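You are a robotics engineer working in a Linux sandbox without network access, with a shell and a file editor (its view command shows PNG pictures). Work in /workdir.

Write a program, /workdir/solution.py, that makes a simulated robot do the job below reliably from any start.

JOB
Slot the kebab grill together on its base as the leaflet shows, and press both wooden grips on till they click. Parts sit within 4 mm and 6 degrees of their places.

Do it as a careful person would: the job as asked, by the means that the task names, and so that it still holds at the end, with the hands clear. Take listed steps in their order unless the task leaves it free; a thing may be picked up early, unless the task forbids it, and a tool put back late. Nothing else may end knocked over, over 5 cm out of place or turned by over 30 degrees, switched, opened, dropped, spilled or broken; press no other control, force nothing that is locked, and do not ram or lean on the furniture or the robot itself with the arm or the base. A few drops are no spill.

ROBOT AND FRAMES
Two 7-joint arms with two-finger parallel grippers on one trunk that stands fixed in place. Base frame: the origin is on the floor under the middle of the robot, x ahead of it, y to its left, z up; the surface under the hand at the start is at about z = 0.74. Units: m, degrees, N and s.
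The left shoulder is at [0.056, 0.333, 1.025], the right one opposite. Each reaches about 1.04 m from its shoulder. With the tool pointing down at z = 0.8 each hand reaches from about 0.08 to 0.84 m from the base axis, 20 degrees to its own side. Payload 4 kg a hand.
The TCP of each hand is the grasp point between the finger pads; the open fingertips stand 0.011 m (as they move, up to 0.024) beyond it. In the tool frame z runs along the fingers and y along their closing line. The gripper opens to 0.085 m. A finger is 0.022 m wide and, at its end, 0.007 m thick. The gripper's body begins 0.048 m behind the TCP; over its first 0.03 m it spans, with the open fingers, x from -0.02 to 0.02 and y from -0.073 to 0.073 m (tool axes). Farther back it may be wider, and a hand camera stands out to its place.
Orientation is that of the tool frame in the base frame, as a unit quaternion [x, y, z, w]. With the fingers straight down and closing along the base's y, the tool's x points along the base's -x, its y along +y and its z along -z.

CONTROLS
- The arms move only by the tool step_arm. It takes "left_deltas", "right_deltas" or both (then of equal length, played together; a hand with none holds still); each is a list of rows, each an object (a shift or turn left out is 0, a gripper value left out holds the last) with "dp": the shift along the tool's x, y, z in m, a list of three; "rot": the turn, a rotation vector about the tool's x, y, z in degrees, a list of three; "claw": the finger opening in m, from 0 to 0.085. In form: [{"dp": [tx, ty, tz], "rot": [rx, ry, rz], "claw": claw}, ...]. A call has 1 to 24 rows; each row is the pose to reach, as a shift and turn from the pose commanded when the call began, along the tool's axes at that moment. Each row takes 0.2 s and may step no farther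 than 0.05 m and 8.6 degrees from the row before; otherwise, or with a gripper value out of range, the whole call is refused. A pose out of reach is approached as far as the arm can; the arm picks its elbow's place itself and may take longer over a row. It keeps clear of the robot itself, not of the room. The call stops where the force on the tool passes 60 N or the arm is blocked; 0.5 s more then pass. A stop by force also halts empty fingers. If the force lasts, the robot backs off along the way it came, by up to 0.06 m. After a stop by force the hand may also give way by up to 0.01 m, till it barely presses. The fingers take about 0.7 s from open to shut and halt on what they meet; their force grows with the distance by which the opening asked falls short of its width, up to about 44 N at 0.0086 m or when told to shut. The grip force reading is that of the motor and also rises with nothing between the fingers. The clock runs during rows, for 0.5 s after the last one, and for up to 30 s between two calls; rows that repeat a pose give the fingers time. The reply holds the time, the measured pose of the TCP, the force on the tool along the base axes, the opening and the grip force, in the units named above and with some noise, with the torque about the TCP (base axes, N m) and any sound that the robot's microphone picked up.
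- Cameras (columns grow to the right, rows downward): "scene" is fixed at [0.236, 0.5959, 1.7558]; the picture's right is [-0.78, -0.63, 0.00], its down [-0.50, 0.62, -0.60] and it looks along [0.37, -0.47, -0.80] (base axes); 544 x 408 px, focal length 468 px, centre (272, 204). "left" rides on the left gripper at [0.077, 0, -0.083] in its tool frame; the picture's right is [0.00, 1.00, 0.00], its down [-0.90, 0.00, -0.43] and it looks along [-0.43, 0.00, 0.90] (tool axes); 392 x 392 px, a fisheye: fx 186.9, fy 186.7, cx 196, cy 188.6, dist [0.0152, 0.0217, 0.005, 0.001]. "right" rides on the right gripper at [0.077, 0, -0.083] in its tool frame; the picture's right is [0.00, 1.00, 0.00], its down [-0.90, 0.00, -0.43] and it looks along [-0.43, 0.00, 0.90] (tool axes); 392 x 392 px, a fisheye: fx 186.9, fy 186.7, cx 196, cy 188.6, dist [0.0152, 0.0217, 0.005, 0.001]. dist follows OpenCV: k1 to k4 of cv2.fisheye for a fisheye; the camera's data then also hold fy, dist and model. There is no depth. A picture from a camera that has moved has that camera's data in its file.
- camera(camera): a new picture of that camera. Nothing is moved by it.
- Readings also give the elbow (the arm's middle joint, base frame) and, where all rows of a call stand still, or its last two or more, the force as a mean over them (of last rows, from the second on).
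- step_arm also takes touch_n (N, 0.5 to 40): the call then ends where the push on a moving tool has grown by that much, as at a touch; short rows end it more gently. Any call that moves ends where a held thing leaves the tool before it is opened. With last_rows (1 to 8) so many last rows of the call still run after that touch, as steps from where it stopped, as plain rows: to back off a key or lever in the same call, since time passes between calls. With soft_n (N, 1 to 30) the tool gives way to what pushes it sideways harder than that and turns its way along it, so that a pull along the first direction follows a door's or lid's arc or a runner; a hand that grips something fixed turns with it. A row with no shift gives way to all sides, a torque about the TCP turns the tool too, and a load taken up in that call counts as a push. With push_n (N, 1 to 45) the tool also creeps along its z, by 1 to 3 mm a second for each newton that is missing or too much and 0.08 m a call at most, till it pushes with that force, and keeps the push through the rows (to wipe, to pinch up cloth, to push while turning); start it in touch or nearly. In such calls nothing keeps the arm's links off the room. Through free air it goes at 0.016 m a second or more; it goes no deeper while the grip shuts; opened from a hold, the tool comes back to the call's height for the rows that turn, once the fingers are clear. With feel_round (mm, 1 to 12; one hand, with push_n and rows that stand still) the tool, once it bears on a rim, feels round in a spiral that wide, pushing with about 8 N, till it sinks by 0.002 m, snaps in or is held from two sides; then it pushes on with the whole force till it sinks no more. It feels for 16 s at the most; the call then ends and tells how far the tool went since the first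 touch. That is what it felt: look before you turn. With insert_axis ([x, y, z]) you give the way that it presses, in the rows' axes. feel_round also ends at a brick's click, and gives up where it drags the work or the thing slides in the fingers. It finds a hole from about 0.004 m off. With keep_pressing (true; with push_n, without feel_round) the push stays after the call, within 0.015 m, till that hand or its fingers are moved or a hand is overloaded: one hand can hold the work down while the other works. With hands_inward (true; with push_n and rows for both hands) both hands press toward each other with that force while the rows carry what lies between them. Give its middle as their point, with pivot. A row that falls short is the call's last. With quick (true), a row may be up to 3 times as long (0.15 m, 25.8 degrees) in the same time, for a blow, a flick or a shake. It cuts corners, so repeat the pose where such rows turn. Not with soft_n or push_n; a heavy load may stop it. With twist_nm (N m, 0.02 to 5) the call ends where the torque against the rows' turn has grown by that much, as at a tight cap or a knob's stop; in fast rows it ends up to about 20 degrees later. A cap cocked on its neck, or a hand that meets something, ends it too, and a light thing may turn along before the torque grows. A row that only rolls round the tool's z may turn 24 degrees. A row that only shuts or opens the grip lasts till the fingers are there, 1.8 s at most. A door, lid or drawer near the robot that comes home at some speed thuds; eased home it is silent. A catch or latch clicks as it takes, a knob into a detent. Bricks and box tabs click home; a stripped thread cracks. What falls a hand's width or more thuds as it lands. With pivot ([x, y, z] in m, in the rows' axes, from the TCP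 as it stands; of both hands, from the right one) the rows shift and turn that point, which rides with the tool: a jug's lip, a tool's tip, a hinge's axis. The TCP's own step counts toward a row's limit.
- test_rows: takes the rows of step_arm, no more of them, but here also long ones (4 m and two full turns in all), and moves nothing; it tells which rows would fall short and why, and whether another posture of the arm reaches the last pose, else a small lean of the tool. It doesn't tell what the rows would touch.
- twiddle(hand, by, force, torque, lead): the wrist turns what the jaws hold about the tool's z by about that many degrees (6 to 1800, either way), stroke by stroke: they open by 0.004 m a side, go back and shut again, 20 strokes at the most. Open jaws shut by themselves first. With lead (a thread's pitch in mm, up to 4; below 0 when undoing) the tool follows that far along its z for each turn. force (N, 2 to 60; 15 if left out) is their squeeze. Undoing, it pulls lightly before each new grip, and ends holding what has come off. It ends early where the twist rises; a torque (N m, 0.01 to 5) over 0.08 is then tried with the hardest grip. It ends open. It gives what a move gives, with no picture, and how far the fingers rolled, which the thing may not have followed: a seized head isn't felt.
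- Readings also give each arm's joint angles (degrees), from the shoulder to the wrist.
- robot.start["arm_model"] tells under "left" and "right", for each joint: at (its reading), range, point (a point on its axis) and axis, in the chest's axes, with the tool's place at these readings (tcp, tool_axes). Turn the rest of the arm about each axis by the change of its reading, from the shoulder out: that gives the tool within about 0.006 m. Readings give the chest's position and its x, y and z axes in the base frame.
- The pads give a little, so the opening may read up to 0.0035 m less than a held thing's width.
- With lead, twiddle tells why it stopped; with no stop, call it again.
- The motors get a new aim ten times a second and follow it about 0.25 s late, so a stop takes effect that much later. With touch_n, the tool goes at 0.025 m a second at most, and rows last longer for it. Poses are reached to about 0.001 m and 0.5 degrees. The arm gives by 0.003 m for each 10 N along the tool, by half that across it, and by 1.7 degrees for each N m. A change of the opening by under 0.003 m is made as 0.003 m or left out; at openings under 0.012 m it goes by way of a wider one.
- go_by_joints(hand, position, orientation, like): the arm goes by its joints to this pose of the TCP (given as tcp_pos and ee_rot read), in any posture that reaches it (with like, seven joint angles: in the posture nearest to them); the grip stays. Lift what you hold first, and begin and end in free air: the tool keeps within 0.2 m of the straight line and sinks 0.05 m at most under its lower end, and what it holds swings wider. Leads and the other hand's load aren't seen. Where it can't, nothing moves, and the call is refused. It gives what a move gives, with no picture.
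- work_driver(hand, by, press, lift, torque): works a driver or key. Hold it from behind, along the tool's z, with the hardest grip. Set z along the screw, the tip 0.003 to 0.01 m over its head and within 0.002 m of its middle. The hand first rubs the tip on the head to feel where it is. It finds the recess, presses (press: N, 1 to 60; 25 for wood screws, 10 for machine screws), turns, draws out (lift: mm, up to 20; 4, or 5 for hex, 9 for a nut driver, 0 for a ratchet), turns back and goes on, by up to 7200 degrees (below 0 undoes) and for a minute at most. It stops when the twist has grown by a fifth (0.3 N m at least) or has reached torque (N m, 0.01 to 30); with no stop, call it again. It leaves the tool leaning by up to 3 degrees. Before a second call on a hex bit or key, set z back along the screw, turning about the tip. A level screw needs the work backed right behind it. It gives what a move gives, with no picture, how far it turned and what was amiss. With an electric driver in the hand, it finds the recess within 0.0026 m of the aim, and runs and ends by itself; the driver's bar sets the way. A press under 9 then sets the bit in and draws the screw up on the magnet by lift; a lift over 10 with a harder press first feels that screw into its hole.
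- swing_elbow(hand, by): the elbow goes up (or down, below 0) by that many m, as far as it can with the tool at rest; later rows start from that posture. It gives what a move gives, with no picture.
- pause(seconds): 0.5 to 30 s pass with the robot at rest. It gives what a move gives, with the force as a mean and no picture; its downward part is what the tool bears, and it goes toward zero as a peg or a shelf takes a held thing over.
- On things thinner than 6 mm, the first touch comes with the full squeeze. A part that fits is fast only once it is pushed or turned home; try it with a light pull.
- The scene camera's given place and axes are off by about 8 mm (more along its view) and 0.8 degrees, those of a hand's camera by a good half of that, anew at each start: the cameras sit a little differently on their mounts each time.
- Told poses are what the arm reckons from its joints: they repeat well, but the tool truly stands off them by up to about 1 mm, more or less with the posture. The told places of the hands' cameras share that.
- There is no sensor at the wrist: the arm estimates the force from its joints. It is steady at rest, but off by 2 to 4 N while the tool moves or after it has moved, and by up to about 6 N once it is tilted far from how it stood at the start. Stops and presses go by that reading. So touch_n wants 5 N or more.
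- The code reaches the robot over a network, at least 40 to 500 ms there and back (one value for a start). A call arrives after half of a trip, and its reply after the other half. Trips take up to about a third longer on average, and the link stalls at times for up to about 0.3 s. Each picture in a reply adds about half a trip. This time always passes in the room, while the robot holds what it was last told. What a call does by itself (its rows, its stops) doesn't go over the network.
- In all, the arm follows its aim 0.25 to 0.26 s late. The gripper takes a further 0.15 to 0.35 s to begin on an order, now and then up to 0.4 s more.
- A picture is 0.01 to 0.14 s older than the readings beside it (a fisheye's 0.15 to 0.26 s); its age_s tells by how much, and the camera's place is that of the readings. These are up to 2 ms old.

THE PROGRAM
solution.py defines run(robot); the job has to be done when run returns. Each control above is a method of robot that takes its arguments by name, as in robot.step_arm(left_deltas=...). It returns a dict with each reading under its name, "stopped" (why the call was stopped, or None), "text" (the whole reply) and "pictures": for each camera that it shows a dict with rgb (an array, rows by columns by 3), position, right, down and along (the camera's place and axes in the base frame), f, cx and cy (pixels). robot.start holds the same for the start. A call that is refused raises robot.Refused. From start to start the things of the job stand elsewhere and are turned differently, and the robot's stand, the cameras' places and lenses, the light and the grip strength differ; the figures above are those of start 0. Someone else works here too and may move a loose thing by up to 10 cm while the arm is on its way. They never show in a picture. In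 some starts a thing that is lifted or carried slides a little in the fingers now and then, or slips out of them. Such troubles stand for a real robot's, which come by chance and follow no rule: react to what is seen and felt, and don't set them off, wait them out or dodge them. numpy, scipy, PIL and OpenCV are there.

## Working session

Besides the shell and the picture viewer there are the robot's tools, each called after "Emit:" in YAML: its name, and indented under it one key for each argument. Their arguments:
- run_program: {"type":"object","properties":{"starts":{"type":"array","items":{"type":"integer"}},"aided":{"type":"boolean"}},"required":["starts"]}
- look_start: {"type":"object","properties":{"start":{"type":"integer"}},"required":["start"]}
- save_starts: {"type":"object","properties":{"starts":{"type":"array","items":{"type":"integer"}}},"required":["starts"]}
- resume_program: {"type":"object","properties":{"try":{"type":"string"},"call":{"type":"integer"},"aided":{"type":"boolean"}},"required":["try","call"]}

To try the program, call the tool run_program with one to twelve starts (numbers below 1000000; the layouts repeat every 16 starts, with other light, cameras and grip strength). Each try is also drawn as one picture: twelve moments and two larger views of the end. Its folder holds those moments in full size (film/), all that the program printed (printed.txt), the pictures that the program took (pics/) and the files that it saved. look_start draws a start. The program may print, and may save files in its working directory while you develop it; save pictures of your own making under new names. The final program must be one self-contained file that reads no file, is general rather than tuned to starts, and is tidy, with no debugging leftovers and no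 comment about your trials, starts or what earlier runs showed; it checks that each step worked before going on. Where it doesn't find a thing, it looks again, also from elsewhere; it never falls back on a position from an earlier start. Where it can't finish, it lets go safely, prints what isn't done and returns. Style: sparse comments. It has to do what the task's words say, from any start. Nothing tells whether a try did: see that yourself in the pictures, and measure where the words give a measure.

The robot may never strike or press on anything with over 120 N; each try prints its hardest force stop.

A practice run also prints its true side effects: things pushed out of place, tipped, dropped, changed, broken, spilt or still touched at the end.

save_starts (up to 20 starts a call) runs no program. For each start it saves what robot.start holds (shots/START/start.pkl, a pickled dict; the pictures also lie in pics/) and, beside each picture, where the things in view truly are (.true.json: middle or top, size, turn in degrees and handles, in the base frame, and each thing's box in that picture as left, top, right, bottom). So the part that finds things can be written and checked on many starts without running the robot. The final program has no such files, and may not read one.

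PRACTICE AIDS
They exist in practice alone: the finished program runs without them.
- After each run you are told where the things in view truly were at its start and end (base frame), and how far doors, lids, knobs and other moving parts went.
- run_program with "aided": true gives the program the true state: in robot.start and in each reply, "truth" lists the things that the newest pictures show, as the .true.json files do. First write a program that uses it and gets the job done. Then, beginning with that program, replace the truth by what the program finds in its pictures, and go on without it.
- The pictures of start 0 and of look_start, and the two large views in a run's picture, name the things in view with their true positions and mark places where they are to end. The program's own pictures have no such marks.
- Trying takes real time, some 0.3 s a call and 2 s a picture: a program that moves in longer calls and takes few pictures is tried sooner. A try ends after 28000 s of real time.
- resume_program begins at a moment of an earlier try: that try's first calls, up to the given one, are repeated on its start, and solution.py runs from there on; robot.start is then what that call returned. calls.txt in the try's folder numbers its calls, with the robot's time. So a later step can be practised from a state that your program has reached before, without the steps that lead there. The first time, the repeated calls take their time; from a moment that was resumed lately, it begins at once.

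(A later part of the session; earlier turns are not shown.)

View /workdir/runs/028_start0/film.png

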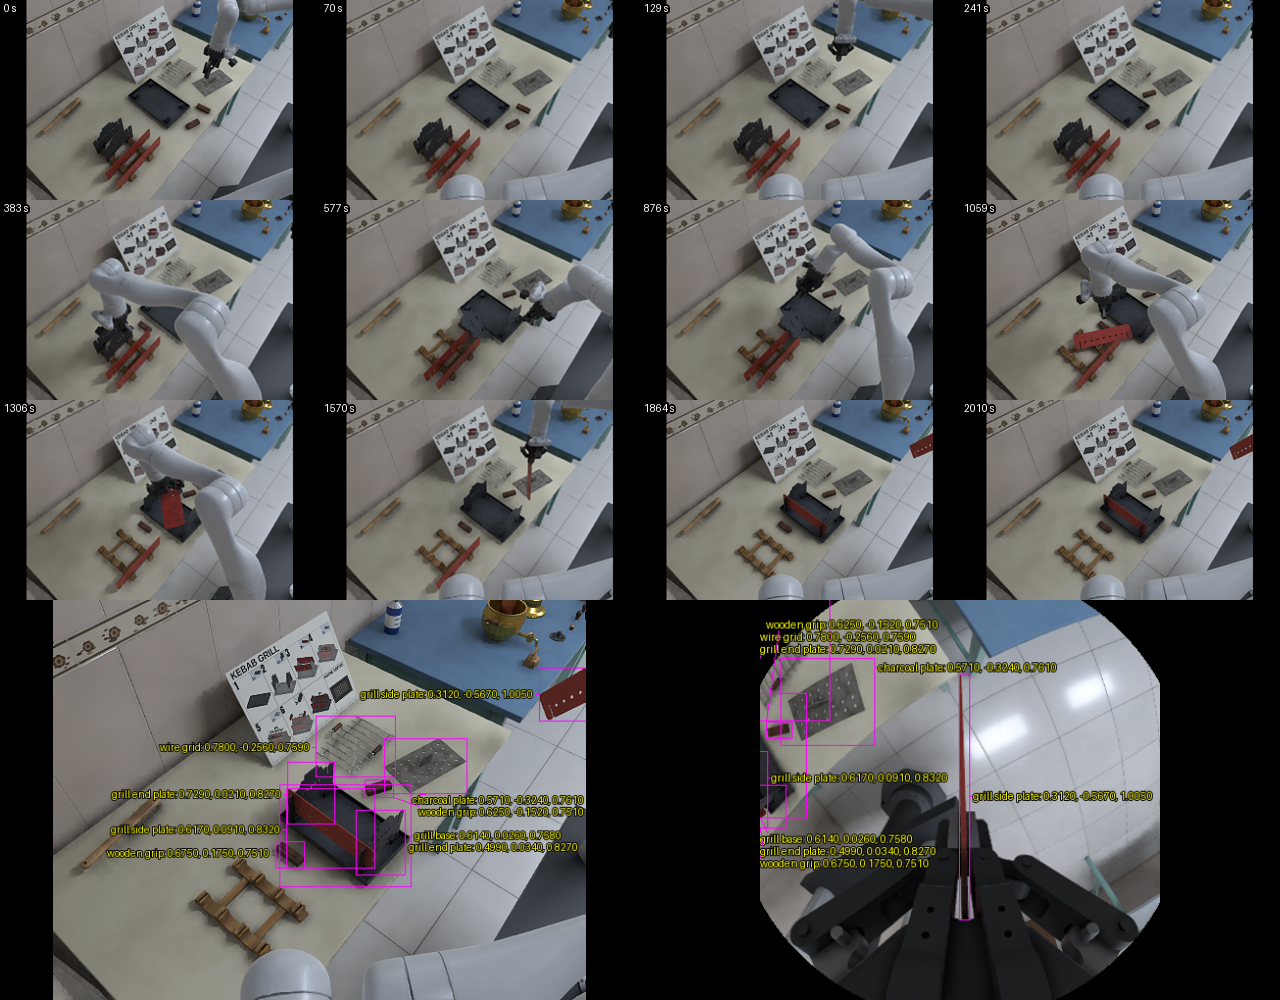

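```bash
cd /workdir && ls && wc -l src/*.py && cat mk.sh && cat src/a_geom.py src/b_shapes.py src/c_sight.py
```

```text
clean.py
dev
mk.sh
pics
runs
shots
solution.py
src
src_017
src_018
src_019
src_025
start0
v
   86 src/a_geom.py
  141 src/b_shapes.py
  217 src/c_sight.py
  164 src/d_search.py
  191 src/e_arm.py
  203 src/f_bench.py
  335 src/g_hand.py
  312 src/h_job.py
 1649 total
#!/bin/bash
cd /workdir
for f in src/[a-y]*.py; do python3 -c "import sys;print(open('$f').read().strip()+'\n\n')"; done | python3 -c "import sys;print(sys.stdin.read().rstrip())" > clean.py
if [ "$1" = final ]; then cp clean.py solution.py; else cat clean.py dev/z_log.py > solution.py; fi
python3 -c "import ast;ast.parse(open('solution.py').read())"; wc -l clean.py
"""Builds the slot-together kebab grill: end plates, side plates, charcoal plate, grid, grips."""
import collections
import contextlib
import functools
import itertools
import math

import cv2
import numpy as np
from numpy.linalg import norm
from scipy.spatial import KDTree
from scipy.spatial.transform import Rotation

TABLE = 0.74
X, Y, Z = np.eye(3)
MM = 0.001


def rv(v):
    return cv2.Rodrigues(np.radians(np.asarray(v, float)))[0]


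def rz(deg):
    return rv(deg * Z)


def rotvec(R):
    return Rotation.from_matrix(R).as_rotvec(degrees=True)


def wrap(a, period=360.0):
    return (a + period / 2) % period - period / 2


def heading(v):
    return math.degrees(math.atan2(v[1], v[0]))


def angle(a, b):
    return math.degrees(math.atan2(norm(np.cross(a, b)), a @ b))


def at(p, z):
    return np.array([p[0], p[1], z])


def lattice(*axes):
    return np.stack(np.meshgrid(*axes, indexing='ij'), -1).reshape(-1, len(axes)).astype(float)


class Pose:
    def __init__(self, t=(0, 0, 0), R=np.eye(3)):
        self.t, self.R = np.array(t, float), np.array(R, float)

    def __mul__(self, other):
        return Pose(self(other.t), self.R @ other.R)

    def __call__(self, points):
        return np.asarray(points) @ self.R.T + self.t

    def inv(self):
        return Pose(-self.R.T @ self.t, self.R.T)

    def shifted(self, d):
        return Pose(self.t + d, self.R)

    def near(self, other, shift, turn, level=False):
        d = (other.t - self.t)[:2 if level else 3]
        return norm(d) < shift and norm(rotvec(self.R.T @ other.R)) < turn

    @property
    def yaw(self):
        return heading(self.R[:, 0])

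    @property
    def tilt(self):
        return angle(self.R[:, 2], Z)


def flat(x, y, z, yaw=0.0):
    return Pose([x, y, z], rz(yaw))


HALF_TURN = flat(0, 0, 0, 180)


# Shapes, in mm. Each part stands on z = 0 as it is fitted, and the fingers close along its y.

def mirrored(half):
    return list(half) + [(-u, v) for u, v in half[::-1]]


def rectangle(u0, u1, v0, v1):
    return [(u0, v0), (u1, v0), (u1, v1), (u0, v1)]


def circle(u, v, r, n=12):
    return [(u + r * math.cos(a), v + r * math.sin(a)) for a in np.arange(n) * 2 * math.pi / n]


class Prism:
    def __init__(self, outline, axis, lo, hi):
        self.outline, self.axis = np.array(outline, float) * MM, axis
        self.lo, self.hi = lo * MM, hi * MM
        a, b = (np.insert(self.outline, axis, end, 1) for end in (self.lo, self.hi))
        u, v = self.outline.T
        d = np.roll(self.outline, -1, 0) - self.outline
        out = d[:, ::-1] * [1, -1] * np.sign(u @ np.roll(v, -1) - v @ np.roll(u, -1))
        side = np.insert(out / norm(out, axis=1, keepdims=True), axis, 0, 1)
        cap = np.tile(np.eye(3)[axis], (len(a), 1))
        # Each edge: its two ends and the normals of the two faces that meet in it.
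        self.edges = np.concatenate([np.stack(e, 1) for e in (
            (a, np.roll(a, -1, 0), -cap, side), (b, np.roll(b, -1, 0), cap, side),
            (a, b, np.roll(side, 1, 0), side))])
        self.corners = np.concatenate([a, b])

    def blocks(self, eye, points):
        """Which of the sight lines from eye to points pass through the prism."""
        k, d = self.axis, points - eye
        with np.errstate(divide='ignore', invalid='ignore'):
            ta, tb = (self.lo - eye[k]) / d[:, k], (self.hi - eye[k]) / d[:, k]
            t0 = np.maximum(np.minimum(ta, tb), 0)
            t1 = np.minimum(np.maximum(ta, tb), 1 - 0.7 * MM / norm(d, axis=1))
            d = np.delete(d, k, 1)[:, None]
            a = self.outline - np.delete(eye, k)
            e = np.roll(a, -1, 0) - a
            det = d[..., 0] * e[:, 1] - d[..., 1] * e[:, 0]
            t = (a[:, 0] * e[:, 1] - a[:, 1] * e[:, 0]) / det
            s = (a[:, 0] * d[..., 1] - a[:, 1] * d[..., 0]) / det
            beyond = (s >= 0) & (s < 1) & (t > t0[:, None])
            return (t0 < t1) & ((beyond.sum(1) % 2 == 1) | (beyond & (t < t1[:, None])).any(1))


def block(x0, x1, y0, y1, z0, z1):
    return Prism(rectangle(x0, x1, y0, y1), 2, z0, z1)


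def hues(rgb):
    r, g, b = np.moveaxis(np.log(np.maximum(rgb, 0) + 0.02), -1, 0)
    return np.stack([g, r - g, b - g], -1)


class Shape:
    """Prisms and wires give the outline, the solids hide what lies behind, and the boxes keep the hands off.
    colour is relative to the table's and shows at the spots; tolerance is its spread in log hues."""

    def __init__(self, name, prisms, colour=(), tolerance=(), spots=(), solids=None, boxes=None, wires=()):
        self.name, self.colour, self.tolerance = name, np.array(colour), np.array(tolerance)
        self.spots = np.array(spots) * MM
        wires = np.pad(np.reshape(wires, (-1, 2, 3)) * MM, ((0, 0), (0, 2), (0, 0)))  # edges without faces
        self.edges = np.concatenate([p.edges for p in prisms] + [wires])
        self.solids = prisms if solids is None else solids
        self.boxes = [(p.corners.min(0), p.corners.max(0)) for p in boxes or self.solids or prisms]
        self.rim = np.concatenate([p.corners for p in boxes or prisms])
        self.lo, self.hi = self.rim.min(0), self.rim.max(0)
        self.middle, self.size = (self.lo + self.hi) / 2, norm(self.hi - self.lo)
        self.hull = lattice(*(np.linspace(a, b, int((b - a) / 0.02) + 2) for a, b in zip(self.lo, self.hi)))

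    def likeness(self, hue):
        return np.exp(-0.5 * (((hue - hues(self.colour)) / self.tolerance) ** 2).sum(-1))

    def distance(self, points):
        return np.min([norm(np.maximum(lo - points, points - hi).clip(0), axis=1) for lo, hi in self.boxes], 0)


WIRE = 3.5 * MM
BASE = Shape('base', [block(-149.7, 149.7, -89.4, 89.4, 6.5, 30)], (0.28, 0.3, 0.35), (0.6, 0.12, 0.12),
             lattice((-135, -60, 60, 135), (-30, 30), [20]), solids=[block(-149, 149, -89, 89, 6.5, 12)]
             + [block(-149.7, 149.7, y, y + 2.1, 6.5, 30) for y in (-89.4, 87.3)]
             + [block(x, x + 2.4, -89.4, 89.4, 6.5, 30) for x in (-149.7, 147.3)])
END = Shape('end plate', [Prism(mirrored([
    (36, 22), (42, 0), (86, 0), (86, 107), (79, 114), (71, 114), (67, 110), (67, 80), (63, 80), (63, 110),
    (59, 114), (45, 114), (36, 134), (25, 134), (25, 150)]), 1, -1.5, 1.5)], (0.24, 0.24, 0.27), (0.8, 0.14, 0.13),
    [*lattice((-76, 76), [0], (12, 55, 100)), *lattice((-45, 45), [0], (35, 102)), *lattice((-15, 15), [0], (65, 140))],
    boxes=[block(-x, x, -1.5, 1.5, 0, z) for x, z in ((86, 114), (40, 134), (25, 150))])
END_EDGE = MM * np.insert(mirrored([(12, 22), (39, 11), (55, 0), (80, 0), (86, 22), (86, 50), (86, 78), (84, 109),
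                                    (55, 114), (40, 126), (18, 150), (0, 87), (20, 87)]), 1, 0, 1)
SIDE = Shape('side plate', [Prism(mirrored([
    (109, 0), (112.8, 4), (112.8, 40), (117.2, 40), (117.2, 4), (121, 0), (133, 0), (140, 7), (140, 73),
    (133, 80)]), 1, -1.5, 1.5)], (0.58, 0.26, 0.23), (0.9, 0.36, 0.22),
    lattice((-129, -95, -35, 35, 95, 129), [0], (14, 45, 70)))
COAL = Shape('charcoal plate', [block(-111, 111, -60, 60, 0, 3)], (0.64, 0.64, 0.68), (0.5, 0.08, 0.07),
             lattice((-100, -45, 45, 100), (-50, 50), [3]),
             boxes=[block(-111, 111, -60, 60, 0, 3), block(-30, 30, -2, 2, 0, 42)])
GRID = Shape('wire grid', [Prism(circle(x, 32.5, 6.5), 1, -18, 18) for x in (-76.6, 76.6)], (0.46, 0.37, 0.35),
             (0.55, 0.15, 0.15), lattice((-77, 77), (-9, 9), [32.5]),
             boxes=[block(-80, 80, -108, 108, 0, 7)] + [block(x, x + 13, -25, 25, 0, 39) for x in (-83, 70)],
             wires=[lattice((-76, 76), [26.35 * k], [5.5]) for k in range(-4, 5)]
             + [lattice([x], (-106, 106), [1.9]) for x in (-56.5, 56.5)])
GRIP = Shape('wooden grip', [Prism(mirrored([(11, 0), (11, 22), (9.8, 24.8), (7, 26)]), 0, -37.5, 37.5)],
             (0.45, 0.33, 0.3), (0.6, 0.18, 0.17), lattice((-28, -10, 10, 28), [0], [13]))
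RACK = Shape('rack', [block(x, x + 30, -112, 112, 0, 12) for x in (-75, 45)]
             + [block(-45, 45, y, y + 20, 0, 12) for y in (-70, 50)]
             + [block(x, x + 30, y - 10, y + 10, 0, 39) for x in (-75, 45) for y in (-96, -32, 32, 96)], solids=[])

# Places in the frame of the base, in the leaflet's order.
PLACES = {END: [flat(x * MM, 0, 12 * MM, 90) for x in (-115, 115)],
          SIDE: [flat(0, y * MM, 52 * MM) for y in (-65, 65)],
          COAL: [flat(0, 0, 55 * MM)],
          GRID: [flat(0, 0, 128.3 * MM, 90)],
          GRIP: [flat(x * MM, 0, 147 * MM, 90) for x in (-115, 115)]}


def fingertip(gap):
    """How far the fingertips stand beyond the TCP at this opening."""
    return math.sqrt(0.057 ** 2 - (gap / 2 - 0.0051) ** 2) - 0.032


def hand_hulls(gap):
    """The gripper as convex pieces in the tool frame."""
    h, tip = gap / 2 / MM, fingertip(gap) / MM
    pieces = [lattice((-20, 20), (-35, 35), (-48, -70)), lattice((-38, 38), (-42, 42), (-72, -160)),
              lattice((-46, 46), (-46, 46), (-160, -350))]
    for s in ([1, 1, 1], [1, -1, 1]):
        pieces.append(s * np.concatenate([lattice((-11, 11), (h, h + 8), [tip]),
                                          lattice((-13, 13), (h, h + 15), [tip - 45])]))
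        pieces.append(s * np.concatenate([lattice((-20, 20), (h, h + 22), [tip - 42]),
                                          lattice((-20, 20), (5, 58 + 0.35 * h), (-60, -100))]))
    return [p * MM for p in pieces] + [lattice((40, 105), (-22, 22), (-75, -125)) * MM]


@functools.lru_cache(None)
def hand_points(gap):
    mix = np.linspace(0, 1, 7)[:, None, None, None]
    return [np.unique((p[:, None] * mix + p * (1 - mix)).reshape(-1, 3).round(4), axis=0) for p in hand_hulls(gap)]


# Cameras and model fitting

CAMERA_AXES = np.array([[0, -0.9026, -0.4305], [1, 0, 0], [0, -0.4305, 0.9026]])
CAMERA = Pose([0.077, 0, -0.083], CAMERA_AXES / norm(CAMERA_AXES, axis=0))


class Link:
    """A pose that a fit may vary; slack is its spread along (mm) and about (degrees) its own axes."""

    def __init__(self, pose, slack=(0,) * 6):
        self.prior, self.pose = pose, pose
        self.sigma = np.array(slack, float) * [MM, MM, MM, 1, 1, 1]
        self.x = np.zeros(6)

    def renew(self, pose, slack=(0,) * 6):
        self.__init__(pose, slack)

    def set(self, x):
        self.x = x
        d = x * self.sigma
        self.pose = self.prior * Pose(d[:3], rv(d[3:]))


def frames(chain):
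    return list(itertools.accumulate((link.pose for link in chain), Pose.__mul__))


class Body:
    def __init__(self, shape, *chain, tumbled=False):
        self.shape, self.chain, self.tumbled = shape, chain, tumbled
        self.seen = self.matched = self.rating = 0

    @property
    def pose(self):
        return frames(self.chain)[-1]

    @property
    def score(self):
        return self.matched / (self.seen + 4)

    def distance(self, points):
        return self.shape.distance(self.pose.inv()(points))


def sample(image, uv):
    uv = np.asarray(uv, np.float32)
    return cv2.remap(image, uv[..., 0], uv[..., 1], cv2.INTER_LINEAR)


def nearest_peak(s, response, reach):
    peak = np.zeros(response.shape, bool)
    peak[:, 1:-1] = (response[:, 1:-1] >= response[:, :-2]) & (response[:, 1:-1] > response[:, 2:])
    k = np.argmax(response * peak * (abs(s) <= reach) * np.exp(-0.5 * (s / reach) ** 2), 1)
    i = np.arange(len(k))
    near = np.clip(k[:, None] + np.arange(-4, 5), 0, len(s) - 1)
    weight = np.maximum(response[i[:, None], near] - 0.75 * response[i, k][:, None], 0) + 1e-9
    return (weight * s[near]).sum(1) / weight.sum(1), response[i, k] * peak[i, k]


class View:
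    """One picture of a hand camera. hands lists (tool pose, opening), the camera's own hand first."""

    def __init__(self, picture, mount, hands):
        self.lens = picture['f'], picture['fy'], picture['cx'] - 0.5, picture['cy'] - 0.5, picture['dist']
        axes = np.stack([picture['right'], picture['down'], picture['along']], 1)
        told = Pose(picture['position'], Rotation.from_matrix(axes).as_matrix())
        self.tool = Link(told * CAMERA.inv(), (0.6, 0.6, 0.6, 0.12, 0.12, 0.12))
        self.chain = self.tool, mount
        rgb = np.asarray(picture['rgb'], np.float32)
        self.clear = self.unblocked(rgb.shape[:2], hands)
        self.image = cv2.GaussianBlur(rgb, (0, 0), 0.6)
        self.image /= self.table_colour()

    @property
    def pose(self):
        return frames(self.chain)[-1]

    def project(self, points):
        fx, fy, cx, cy, k = self.lens
        q = self.pose.inv()(points)
        r = np.hypot(q[..., 0], q[..., 1]) + 1e-12
        a = np.arctan2(r, q[..., 2])
        b = np.minimum(a, 1.4) ** 2
        scale = a * (1 + b * (k[0] + b * (k[1] + b * (k[2] + b * k[3])))) / r
        return np.stack([fx * q[..., 0] * scale + cx, fy * q[..., 1] * scale + cy], -1)

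    def cover(self, mask, points, value):
        points = points[self.pose.inv()(points)[..., 2] > 0.005]
        if len(points) > 2:
            cv2.fillConvexPoly(mask, cv2.convexHull(self.project(points).astype(np.int32)), value)

    def unblocked(self, size, hands):
        mask = np.zeros(size, np.uint8)
        for n, (tool, gap) in enumerate(hands):
            for hull in hand_points(round(gap, 3))[:None if n else -1]:
                self.cover(mask, tool(hull), 1)
        rows, columns = np.indices(size)
        mask[np.hypot(columns - self.lens[2], rows - self.lens[3]) > 208] = 1
        mask[[0, -1]] = mask[:, [0, -1]] = 1
        return 1 - cv2.dilate(mask, np.ones((9, 9))).astype(np.float32)

    def shows(self, uv):
        return sample(self.clear, uv.reshape(1, -1, 2)).reshape(uv.shape[:-1]) > 0.99

    def table_colour(self):
        uv = self.project(lattice(np.arange(0.42, 0.85, 0.01), np.arange(-0.5, 0.5, 0.01), [TABLE]))
        colours = sample(self.image, uv[None])[0][self.shows(uv)]
        if len(colours) < 50:
            colours = self.image[self.clear > 0]
        light = colours.sum(1)
        return np.median(colours[light > 0.8 * np.percentile(light, 85)], 0)

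    def colour(self, body):
        """A tumbled body catches the light in its own way, so its colour is read off the picture."""
        if not body.tumbled:
            return body.shape.colour
        uv = self.project(body.pose(body.shape.spots))
        colours = sample(self.image, uv[None])[0]
        colours = colours[self.shows(uv) & (body.shape.likeness(hues(colours)) > 0.3)]
        return np.median(colours, 0) if len(colours) > 2 else body.shape.colour

    def hidden(self, points, bodies):
        out = np.zeros(len(points), bool)
        for body in bodies:
            back = body.pose.inv()
            eye, local = back(self.pose.t), back(points)
            for solid in body.shape.solids:
                out |= solid.blocks(eye, local)
        return out

    def outline(self, body, bodies):
        """Points on the body's visible outline (its own frame), their pixels, outward normals and wire widths."""
        pose = body.pose
        a, b, n1, n2 = body.shape.edges.transpose(1, 0, 2)
        sight = a - pose.inv()(self.pose.t)
        rim, wire = ((sight * n1).sum(1) < 0) != ((sight * n2).sum(1) < 0), ~n1.any(1)
        pixels = np.minimum(norm(self.project(pose(a)) - self.project(pose(b)), axis=1), 400)
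        count = np.diff(np.floor(np.cumsum(pixels * (rim / 3 + wire / 12))), prepend=0).astype(int)
        i = np.repeat(np.arange(len(a)), count)
        if not len(i):
            return [i] * 4
        part = (np.arange(len(i)) - (np.cumsum(count) - count)[i] + 1) / (count[i] + 1)
        points = a[i] + part[:, None] * (b - a)[i]
        uv = self.project(pose(points))
        along = self.project(pose(points + 1e-4 * (b - a)[i])) - uv
        normal = along[:, ::-1] * [1, -1] / (norm(along, axis=1, keepdims=True) + 1e-15)
        outward = self.project(pose(points + 1e-5 * (n1 + n2)[i])) - uv
        normal *= np.copysign(1, (outward * normal).sum(1))[:, None]
        width = wire[i] * WIRE * self.lens[0] / norm(pose(points) - self.pose.t, axis=1)
        keep = self.shows(uv) & ~self.hidden(pose(points), bodies)
        return points[keep], uv[keep], normal[keep], width[keep]

    def profile(self, uv, normal, offsets):
        line, across = uv[:, None] + offsets[..., None] * normal[:, None], (normal[:, ::-1] * [1, -1])[:, None]
        return sum(sample(self.image, line + k * across) for k in (-1, 0, 1)) / 3

    def find_edges(self, uv, normal, reach, colour):
        """Along each normal: offset, strength and full contrast of the step from colour to the background."""
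        s = np.arange(-reach - 1, reach + 3.01, 0.25)
        profile = self.profile(uv, normal, s)
        contrast = profile[:, -3:].mean(1) - colour
        size = norm(contrast, axis=1)
        step = ((profile[:, 6:] - profile[:, :-6]) * contrast[:, None]).sum(2) / (size[:, None] + 1e-6)
        offset, strength = nearest_peak(s[3:-3], step, reach)
        bleed = 0.25 * contrast.mean(1) / (contrast + 2 * colour).mean(1)  # light spreads into the dark side
        return offset + bleed, strength, size

    def find_wires(self, uv, normal, reach, width):
        """The same for thin lines, which may be lighter or darker than what lies on both sides."""
        s, width = np.arange(-reach - 1, reach + 1.01, 0.25), width[:, None]
        left, right = (self.profile(uv, normal, s + k * (width / 2 + 1.5)) for k in (-1, 1))
        inside = [self.profile(uv, normal, s + k * width) - (left + right) / 2 for k in (-0.3, 0, 0.3)]
        ridge = norm(inside, axis=3).mean(0) - norm(left - right, axis=2) / 2
        return *nearest_peak(s, ridge, reach), np.ones(len(uv))


def fit(views, bodies, others=(), reaches=(6, 4, 2.5, 2)):
    """Moves all links of the views and bodies till the outlines lie on the pictures' edges."""
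    links = [k for k in dict.fromkeys(k for o in (*views, *bodies) for k in o.chain) if k.sigma.any()]
    column = {k: slice(6 * i, 6 * i + 6) for i, k in enumerate(links)}
    for reach in reaches:
        matches = []
        for body in bodies:
            body.seen = body.matched = 0
            for view in views:
                points, uv, normal, width = view.outline(body, [*bodies, *others])
                if len(points):
                    found = view.find_edges(uv, normal, reach, view.colour(body))
                    if width.any():
                        found = np.where(width > 0, view.find_wires(uv, normal, reach, width), found)
                    offset, strength, contrast = found
                    ok = (strength > 0.045) & (contrast > 0.15)
                    body.seen += (contrast > 0.15).sum()
                    body.matched += (ok & (abs(offset) < 1)).sum()
                    matches.append((view, body, points[ok], (uv + offset[:, None] * normal)[ok], normal[ok],
                                    np.minimum(strength[ok] / 0.2, 1)))
        for _ in range(3):
            H, g = np.eye(6 * len(links)), np.concatenate([k.x for k in links])
            for view, body, points, target, normal, weight in matches:
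                P = body.pose(points)
                uv = view.project(P)
                error = ((uv - target) * normal).sum(1)
                slope = ((view.project(P + 1e-5 * np.eye(3)[:, None]) - uv) * normal).sum(2).T / 1e-5
                J = np.zeros((len(P), len(g)))
                for sign, chain in ((1, body.chain), (-1, view.chain)):
                    for link, frame in zip(chain, frames(chain)):
                        if link in column:
                            turn = np.radians(np.cross(P - frame.t, slope))
                            J[:, column[link]] += sign * np.hstack([slope @ frame.R, turn @ frame.R]) * link.sigma
                w = weight / (1 + (error / max(reach / 5, 0.4)) ** 2) / 0.6 ** 2
                H += J.T @ (J * w[:, None])
                g += J.T @ (w * error)
            step = np.linalg.solve(H, g)
            for link in links:
                link.set(link.x - step[column[link]])
```

```bash
cd /workdir && cat src/d_search.py src/e_arm.py
```

```text
# Searching the pictures

CELL = 0.004


def look_up(image, uv):
    u, v = np.moveaxis(np.clip(np.rint(uv), 0, len(image) - 1).astype(int), -1, 0)
    return image[v, u]


def colour_map(view, shape, others):
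    """How well each pixel shows the part's colour, and which pixels no known body accounts for."""
    hue, free = hues(view.image), view.clear.copy()
    like = shape.likeness(hue)
    for body in (body for body in others if body.shape.solids):
        aside = np.ones_like(free)
        for solid in body.shape.solids:
            view.cover(aside, body.pose(np.linspace(solid.edges[:, 0], solid.edges[:, 1], 5)), 0)
        free *= np.maximum(aside, like > body.shape.likeness(hue) + 0.4)
    return free * cv2.dilate(like, np.ones((3, 3))), free


def edge_map(view):
    light = np.log(cv2.GaussianBlur(view.image.mean(2), (0, 0), 1) + 0.1)
    edges = np.clip(norm(np.gradient(light), axis=0) / 0.025 - 0.8, 0, 1)
    return view.clear * cv2.blur(cv2.dilate(edges, np.ones((3, 3))), (5, 5)), view.clear


def vote(views, maps, points):
    """For each point, the mean of the maps over the views in which it counts."""
    total, count = 0.06, 0.2
    for view, (value, weight) in zip(views, maps):
        uv = view.project(points)
        total, count = total + look_up(value, uv), count + look_up(weight, uv)
    return total / count


def edge_match(views, shape, R, t, tumbled=False, blur=2.5):
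    """For many poses: how well the outline lies on steps of colour."""
    a, b, n1, n2 = shape.edges.transpose(1, 0, 2)
    length = norm(b - a, axis=1)
    count = (length / (shape.size / 14)).round().astype(int)
    count = np.maximum(count, length > 0.012)
    i = np.repeat(np.arange(len(a)), count)
    part = (np.arange(len(i)) - (np.cumsum(count) - count)[i] + 0.5) / count[i]
    points, along, n1, n2 = a[i] + part[:, None] * (b - a)[i], (b - a)[i], n1[i], n2[i]
    total = seen = whole = 0
    for view in views:
        sight = points - np.einsum('nji,nj->ni', R, view.pose.t - t)[:, None]
        n, m = np.nonzero(((sight * n1).sum(2) < 0) != ((sight * n2).sum(2) < 0))
        out = np.cross(along[m], sight[n, m])
        extent = norm(out, axis=1) / norm(sight[n, m], axis=1) ** 2 / count[i][m]
        out *= (np.sign((out * (n1 + n2)[m]).sum(1)) * norm(sight[n, m], axis=1) / norm(out, axis=1))[:, None]
        inner, outer = (view.project(np.einsum('nij,nj->ni', R[n], points[m] + out * k / view.lens[0]) + t[n])
                        for k in (-0.7 * blur, blur))
        clear = look_up(view.clear, outer) * look_up(view.clear, inner) * extent
        inner, outer = look_up(view.image, inner), look_up(view.image, outer)
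        contrast = norm(outer - shape.colour, axis=1)
        step = np.where(tumbled & (contrast < 0.5), norm(outer - inner, axis=1),
                        ((outer - inner) * (outer - shape.colour)).sum(1) / (contrast + 0.05))
        total = total + np.bincount(n, np.clip(step / (0.1 + 0.5 * contrast), 0, 1) * clear, len(t))
        seen, whole = seen + np.bincount(n, clear, len(t)), whole + np.bincount(n, extent, len(t))
    return total / (np.maximum(seen, (2 if tumbled else 0.6) * whole / len(views)) + 1e-9)


def resting(shape, tip=0, spin=0, floor=0):
    """The pose in which the part, turned about its x and y, has its lowest corner so many mm over the table."""
    R = rv(tip * X) @ rv(spin * Y)
    return Pose(at(-R @ shape.middle, TABLE + floor * MM - (shape.rim @ R[2]).min()), R)


def tumbles(shape, step, floors):
    """Poses with every side up, so many degrees apart."""
    return [resting(shape, tip, spin, floor) for tip in range(-90, 91, step) for floor in floors
            for spin in np.linspace(0, 360, 1 + int(360 / step * math.cos(math.radians(tip))), endpoint=False)]


def loosen(body, shift, turn):
    """Lets the next fit move a body that far: over the table, or every way if it has tumbled."""
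    pose = body.pose
    up = abs(pose.R[2]) > 0.7
    lean = 2 if body.shape in (END, SIDE) else 0.2
    slack = [shift] * 3 + [turn] * 3 if body.tumbled else [*np.where(up, 0.4, shift), *np.where(up, turn, lean)]
    body.chain[0].renew(pose, slack)
    return body


def likely_poses(signs, shape, rests, region, possible):
    """Turns, places and matches of the poses at which the part's points show their signs best."""
    @functools.cache
    def layer(sign, k):
        return sign(lattice(xs, ys, [k * CELL])).reshape(len(xs), -1).astype(np.float32)

    def mean(sign, points):
        cells = np.rint(points / CELL).astype(int) + [margin, margin, 0]
        return sum(layer(sign, k)[i:i + nx:stride, j:j + ny:stride] for i, j, k in cells.tolist()).ravel() / len(cells)

    margin, stride = math.ceil(shape.size / 2 / CELL), 1 + (shape.size > 0.1)
    xs, ys = (np.arange(a - margin * CELL, b + margin * CELL, CELL) for a, b in region)
    nx, ny = len(xs) - 2 * margin, len(ys) - 2 * margin
    places = lattice(xs[margin:margin + nx:stride], ys[margin:margin + ny:stride], [0])
    found = []
    for rest, yaw in itertools.product(rests, np.arange(0, 180, min(12, 1.4 / shape.size))):
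        pose = flat(0, 0, 0, yaw) * rest
        match = math.prod(mean(sign, pose(points)) for sign, points in signs)
        best = np.flatnonzero(match > 0.4 ** len(signs))
        best = best[np.argsort(-match[best])[:max(600 // len(rests), 8)]]
        found.append((np.tile(pose.R, (len(best), 1, 1)), places[best] + pose.t, match[best]))
    R, t, match = map(np.concatenate, zip(*found))
    best = np.argsort(-match * possible(R, t))[:20000]
    return R[best], t[best], match[best] * possible(R[best], t[best])


def room(points, bodies):
    return min([body.distance(points).min() for body in bodies] + [1.0])


def search(views, shape, rests, region, others, tumbled=False):
    """The best fit of a part that rests in one of these ways, turned anyhow, within the spans of x and y."""
    def possible(R, t):
        """Which poses are not inside another body, and rest on the table or over something that can bear them."""
        middle, lowest = t + R @ shape.spots.mean(0), t[:, 2] + (R[:, 2] @ shape.rim.T).min(1)
        solid = [body for body in others if body.shape is not RACK or shape not in (END, SIDE)]
        under = np.column_stack([middle[:, :2], lowest])
        borne = np.any([lowest < TABLE + 0.02] + [body.distance(under) < shape.size / 4 for body in others], 0)
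        return borne * math.prod(body.distance(middle) > 0 for body in solid)

    dark = tumbled and shape is END  # it may lie on the base, which has its colour
    masks = [body for body in others if not dark or body.shape is not BASE]
    tint = functools.partial(vote, views, [colour_map(view, shape, masks) for view in views])
    signs = [(tint, shape.spots)]
    if dark:
        signs.append((functools.partial(vote, views, [edge_map(view) for view in views]), END_EDGE))
    R, t, match = likely_poses(signs, shape, rests, region, possible)
    if not len(t):
        return None
    quality = match ** 0.5 * np.concatenate(
        [edge_match(views, shape, R[k:k + 2000], t[k:k + 2000], tumbled) for k in range(0, len(t), 2000)])
    middles = t + R @ shape.middle
    bodies = []
    for _ in range(40 if tumbled else 6):
        k = np.argmax(quality)
        alike = abs((R * R[k]).sum(1)).min(1) > (0.99 if tumbled else 0.96)
        quality[alike & (norm(middles - middles[k], axis=1) < 0.012)] = 0
        body = loosen(Body(shape, Link(Pose(t[k], R[k])), tumbled=tumbled), 10, 6)
        refit(views, [body], others, reaches=(6, 6, 4, 4, 2.5, 2) if tumbled else (6, 4, 2.5, 2))
        whole = [len(view.outline(body, [body])[0]) for view in views]
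        in_view = min(1, 4 * body.seen / (sum(whole) + 1), 1 if not tumbled else sum(whole) / (2 * max(whole) + 1))
        body.rating = body.score * min(1, 0.3 + tint(body.pose(shape.spots)).mean() / 0.7) * in_view
        points = body.pose(shape.hull)
        touches = min(abs(points[:, 2].min() - TABLE), room(points, others)) < 0.02
        if touches and possible(body.pose.R[None], body.pose.t[None])[0]:
            bodies.append(body)
    return max(bodies, key=lambda body: body.rating, default=None)


def refit(views, bodies, others=(), **options):
    """A fit that leaves the views' own links as they were."""
    links = {link: link.x for view in views for link in view.chain}
    fit(views, bodies, others, **options)
    for link, x in links.items():
        link.set(x)


# Arms

UPPER_ARM, FOREARM, WRIST = 0.4208, 0.3143, 0.3095
NEAREST, FARTHEST = 0.31, 0.724
CLEAR = 0.93


class Trouble(Exception):
    """A step that did not go as it should."""


def aim(head, lean=0.0):
    """Tool axes: fingers down, the camera toward head and raised by lean."""
    return rz(head) @ rv(-lean * Y) @ np.diag([1.0, -1, -1])


def raised(pose, height):
    return Pose(at(pose.t, max(pose.t[2], height)), pose.R)


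def swing_and_twist(R):
    axis = np.cross(-Z, R[:, 2])
    swing = axis / (norm(axis) + 1e-12) * angle(-Z, R[:, 2])
    return swing, heading((rv(-swing) @ R)[:, 0])


def corner(a, b, opposite):
    return math.degrees(math.acos(np.clip((a * a + b * b - opposite ** 2) / (2 * a * b), -1, 1)))


class Arm:
    def __init__(self, robot, readings, name):
        self.robot, self.readings, self.name = robot, readings, name
        self.shoulder = readings['chest position'] + at(readings['arm_model'][name]['point'][0], 0)
        self.side = np.sign(self.shoulder[1])
        self.home = Pose([0.3, 0.56 * self.side, 1.08], aim(30 * self.side))
        self.mount = Link(CAMERA, (4, 4, 5, 0.5, 0.5, 0.5))
        self.heard = ''

    def read(self, key):
        return np.array(self.readings[f'{self.name}_{key}'])

    @property
    def pose(self):
        return Pose(self.read('tcp_pos'), Rotation.from_quat(self.read('ee_rot')).as_matrix())

    @property
    def gap(self):
        return float(self.read('finger_gap'))

    @property
    def push(self):
        return self.read('ft_force')[2]

    def stretch(self, tool):
        return tool.t - WRIST * tool.R[:, 2] - self.shoulder

    def posture(self, tool):
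        """Joint angles for this pose with the elbow straight up."""
        w = self.stretch(tool)
        shoulder, elbow = angle(w, Z) - corner(UPPER_ARM, norm(w), FOREARM), 180 - corner(UPPER_ARM, FOREARM, norm(w))
        R = (rz(heading(w)) @ rv((shoulder + elbow) * Y)).T @ tool.R @ rz(180)
        roll = wrap(heading(R[:, 2]), 180)
        R = rz(-roll) @ R
        pitch = math.degrees(math.atan2(R[0, 2], R[2, 2]))
        turn = heading((rv(-pitch * Y) @ R)[:, 0])
        return np.array([-self.side * heading(w), shoulder, 0, elbow, self.side * roll, pitch, self.side * turn])

    def strain(self, *tools):
        """How hard the worst of these poses is to reach."""
        worst = 0.0
        for tool in tools:
            span = norm(self.stretch(tool))
            across = -self.side * tool.t[1]
            if not NEAREST < span < FARTHEST or across > 0.3:
                return math.inf
            pitch, turn = abs(self.posture(tool)[5:])
            if pitch > 108 or turn > 160:
                return math.inf
            excess = np.array([span - 0.69, turn - 120, 15 - pitch, across - 0.1]) / [0.01, 20, 15, 0.1]
            worst = max(worst, excess.clip(0).sum())
        return worst

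    def outline(self, tool):
        """Points along the middle of the hand, its camera and the forearm."""
        w = self.stretch(tool)
        elbow = self.shoulder + rz(heading(w)) @ rv(self.posture(tool)[1] * Y) @ Z * UPPER_ARM
        return np.concatenate([tool(lattice([0], [0], np.linspace(0, -WRIST, 9))), [tool(CAMERA.t)],
                               np.linspace(self.shoulder + w, elbow, 8)])

    def eased(self, tool):
        """The pose, tilted about the TCP as far as the arm needs to reach it."""
        out = tool.t - self.shoulder
        span, bend = norm(self.stretch(tool)), angle(out, tool.R[:, 2])
        if NEAREST <= span <= FARTHEST:
            return tool
        axis = np.cross(out, tool.R[:, 2])
        wanted = corner(norm(out), WRIST, np.clip(span, NEAREST, FARTHEST))
        return Pose(tool.t, rv(axis / norm(axis) * (wanted - bend)) @ tool.R)

    def call(self, control, **arguments):
        reply = getattr(self.robot, control)(**arguments)
        self.readings.update(reply)
        self.heard += ' '.join(line for line in reply['text'].splitlines() if 'heard' in line)
        if 'left the tool' in reply['text']:
            raise Trouble('the part slipped out of the fingers')
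        return reply['stopped']

    def path(self, start, goal, step):
        (swing0, twist0), (swing1, twist1) = swing_and_twist(start.R), swing_and_twist(goal.R)
        turn = wrap(twist1 - twist0)
        a, b = self.posture(self.eased(start)), self.posture(self.eased(goal))
        if abs(turn) > 10:
            wanted = self.side * (a[6] - b[6] + a[0] - b[0])
            turn += 360 * round((wanted - turn) / 360)
        n = math.ceil(max(norm(goal.t - start.t) / step, (abs(turn) + norm(swing1 - swing0)) / 6.5, 1e-9))
        return [Pose(start.t + (goal.t - start.t) * k, rv(swing0 + (swing1 - swing0) * k) @ aim(twist0 + turn * k))
                for k in np.arange(1, n + 1) / n]

    def follow(self, poses, claw=None, **options):
        """Runs through the poses; tells whether the last one was reached."""
        start = self.pose
        for k in range(0, len(poses), 24):
            rows = [{'dp': d.t.tolist(), 'rot': rotvec(d.R).tolist()} for d in (start.inv() * p for p in poses[k:k + 24])]
            if claw is not None:
                rows[0]['claw'] = claw
            stopped = self.call('step_arm', **{f'{self.name}_deltas': rows}, **options)
            start = poses[k:k + 24][-1]
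            if stopped or not start.near(self.pose, 0.015, 5):
                return False
        return True

    def move(self, *goals, step=0.04, **options):
        poses = [self.pose]
        for goal in goals:
            poses += self.path(poses[-1], goal, step)
        return self.follow([self.eased(p) for p in poses[1:] + poses[-1:]], **options)

    def go(self, *goals, exact=False, **options):
        if not self.move(*goals, **options):
            raise Trouble(f'the {self.name} arm was held up: {self.readings["stopped"]}')
        for _ in range(3 * exact):
            if self.eased(goals[-1]).near(self.pose, 0.0005, 0.25):
                break
            self.go(goals[-1])

    def cross(self, goal, height, exact=False, **options):
        """Up to this height, across and down to the goal."""
        if not self.pose.near(goal, 0.012, 10, level=True):
            over = raised(goal, height)
            if not self.move(raised(self.pose, height), over, **options):
                if self.readings['stopped']:
                    raise Trouble(f'the {self.name} arm met something on its way')
                self.jump(goal, max(height, CLEAR) + 0.07)
                self.go(over, **options)
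        self.go(goal, exact=exact, **options)

    def jump(self, goal, height):
        """Goes by the joints to over the goal, into the posture that all moves reckon with."""
        self.move(raised(self.pose, height))
        over = self.eased(raised(goal, height))
        with contextlib.suppress(self.robot.Refused):
            self.call('go_by_joints', hand=self.name, position=over.t.tolist(), like=self.posture(over).tolist(),
                      orientation=Rotation.from_matrix(over.R).as_quat().tolist())

    def travel(self, goal, claw=None):
        """Takes the empty hand to the goal, over everything that stands on the table."""
        askew = abs(self.read('joint angles') - self.posture(self.eased(self.pose))).max() > 70
        if askew or not self.pose.near(goal, 0.2, 45, level=True):
            self.jump(goal, CLEAR + 0.08)
        self.cross(goal, CLEAR + 0.04, claw=claw, exact=True)

    def park(self):
        if not self.pose.near(self.home, 0.01, 5):
            self.jump(self.home, CLEAR + 0.08)
            self.cross(self.home, CLEAR + 0.04)

    def shift(self, d):
        self.go(self.pose.shifted(d), step=0.004)

    def sink(self, goal):
        """Down to the goal in small steps, or till something bears the hand."""
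        self.shift(-2 * MM * Z)
        free = self.push
        for height in np.arange(goal.t[2], self.pose.t[2] - MM, 3 * MM)[::-1]:
            self.go(raised(goal, height))
            if self.push - free > 3.5:
                break

    def claw(self, opening):
        self.call('step_arm', **{f'{self.name}_deltas': [{'claw': opening}]})
```

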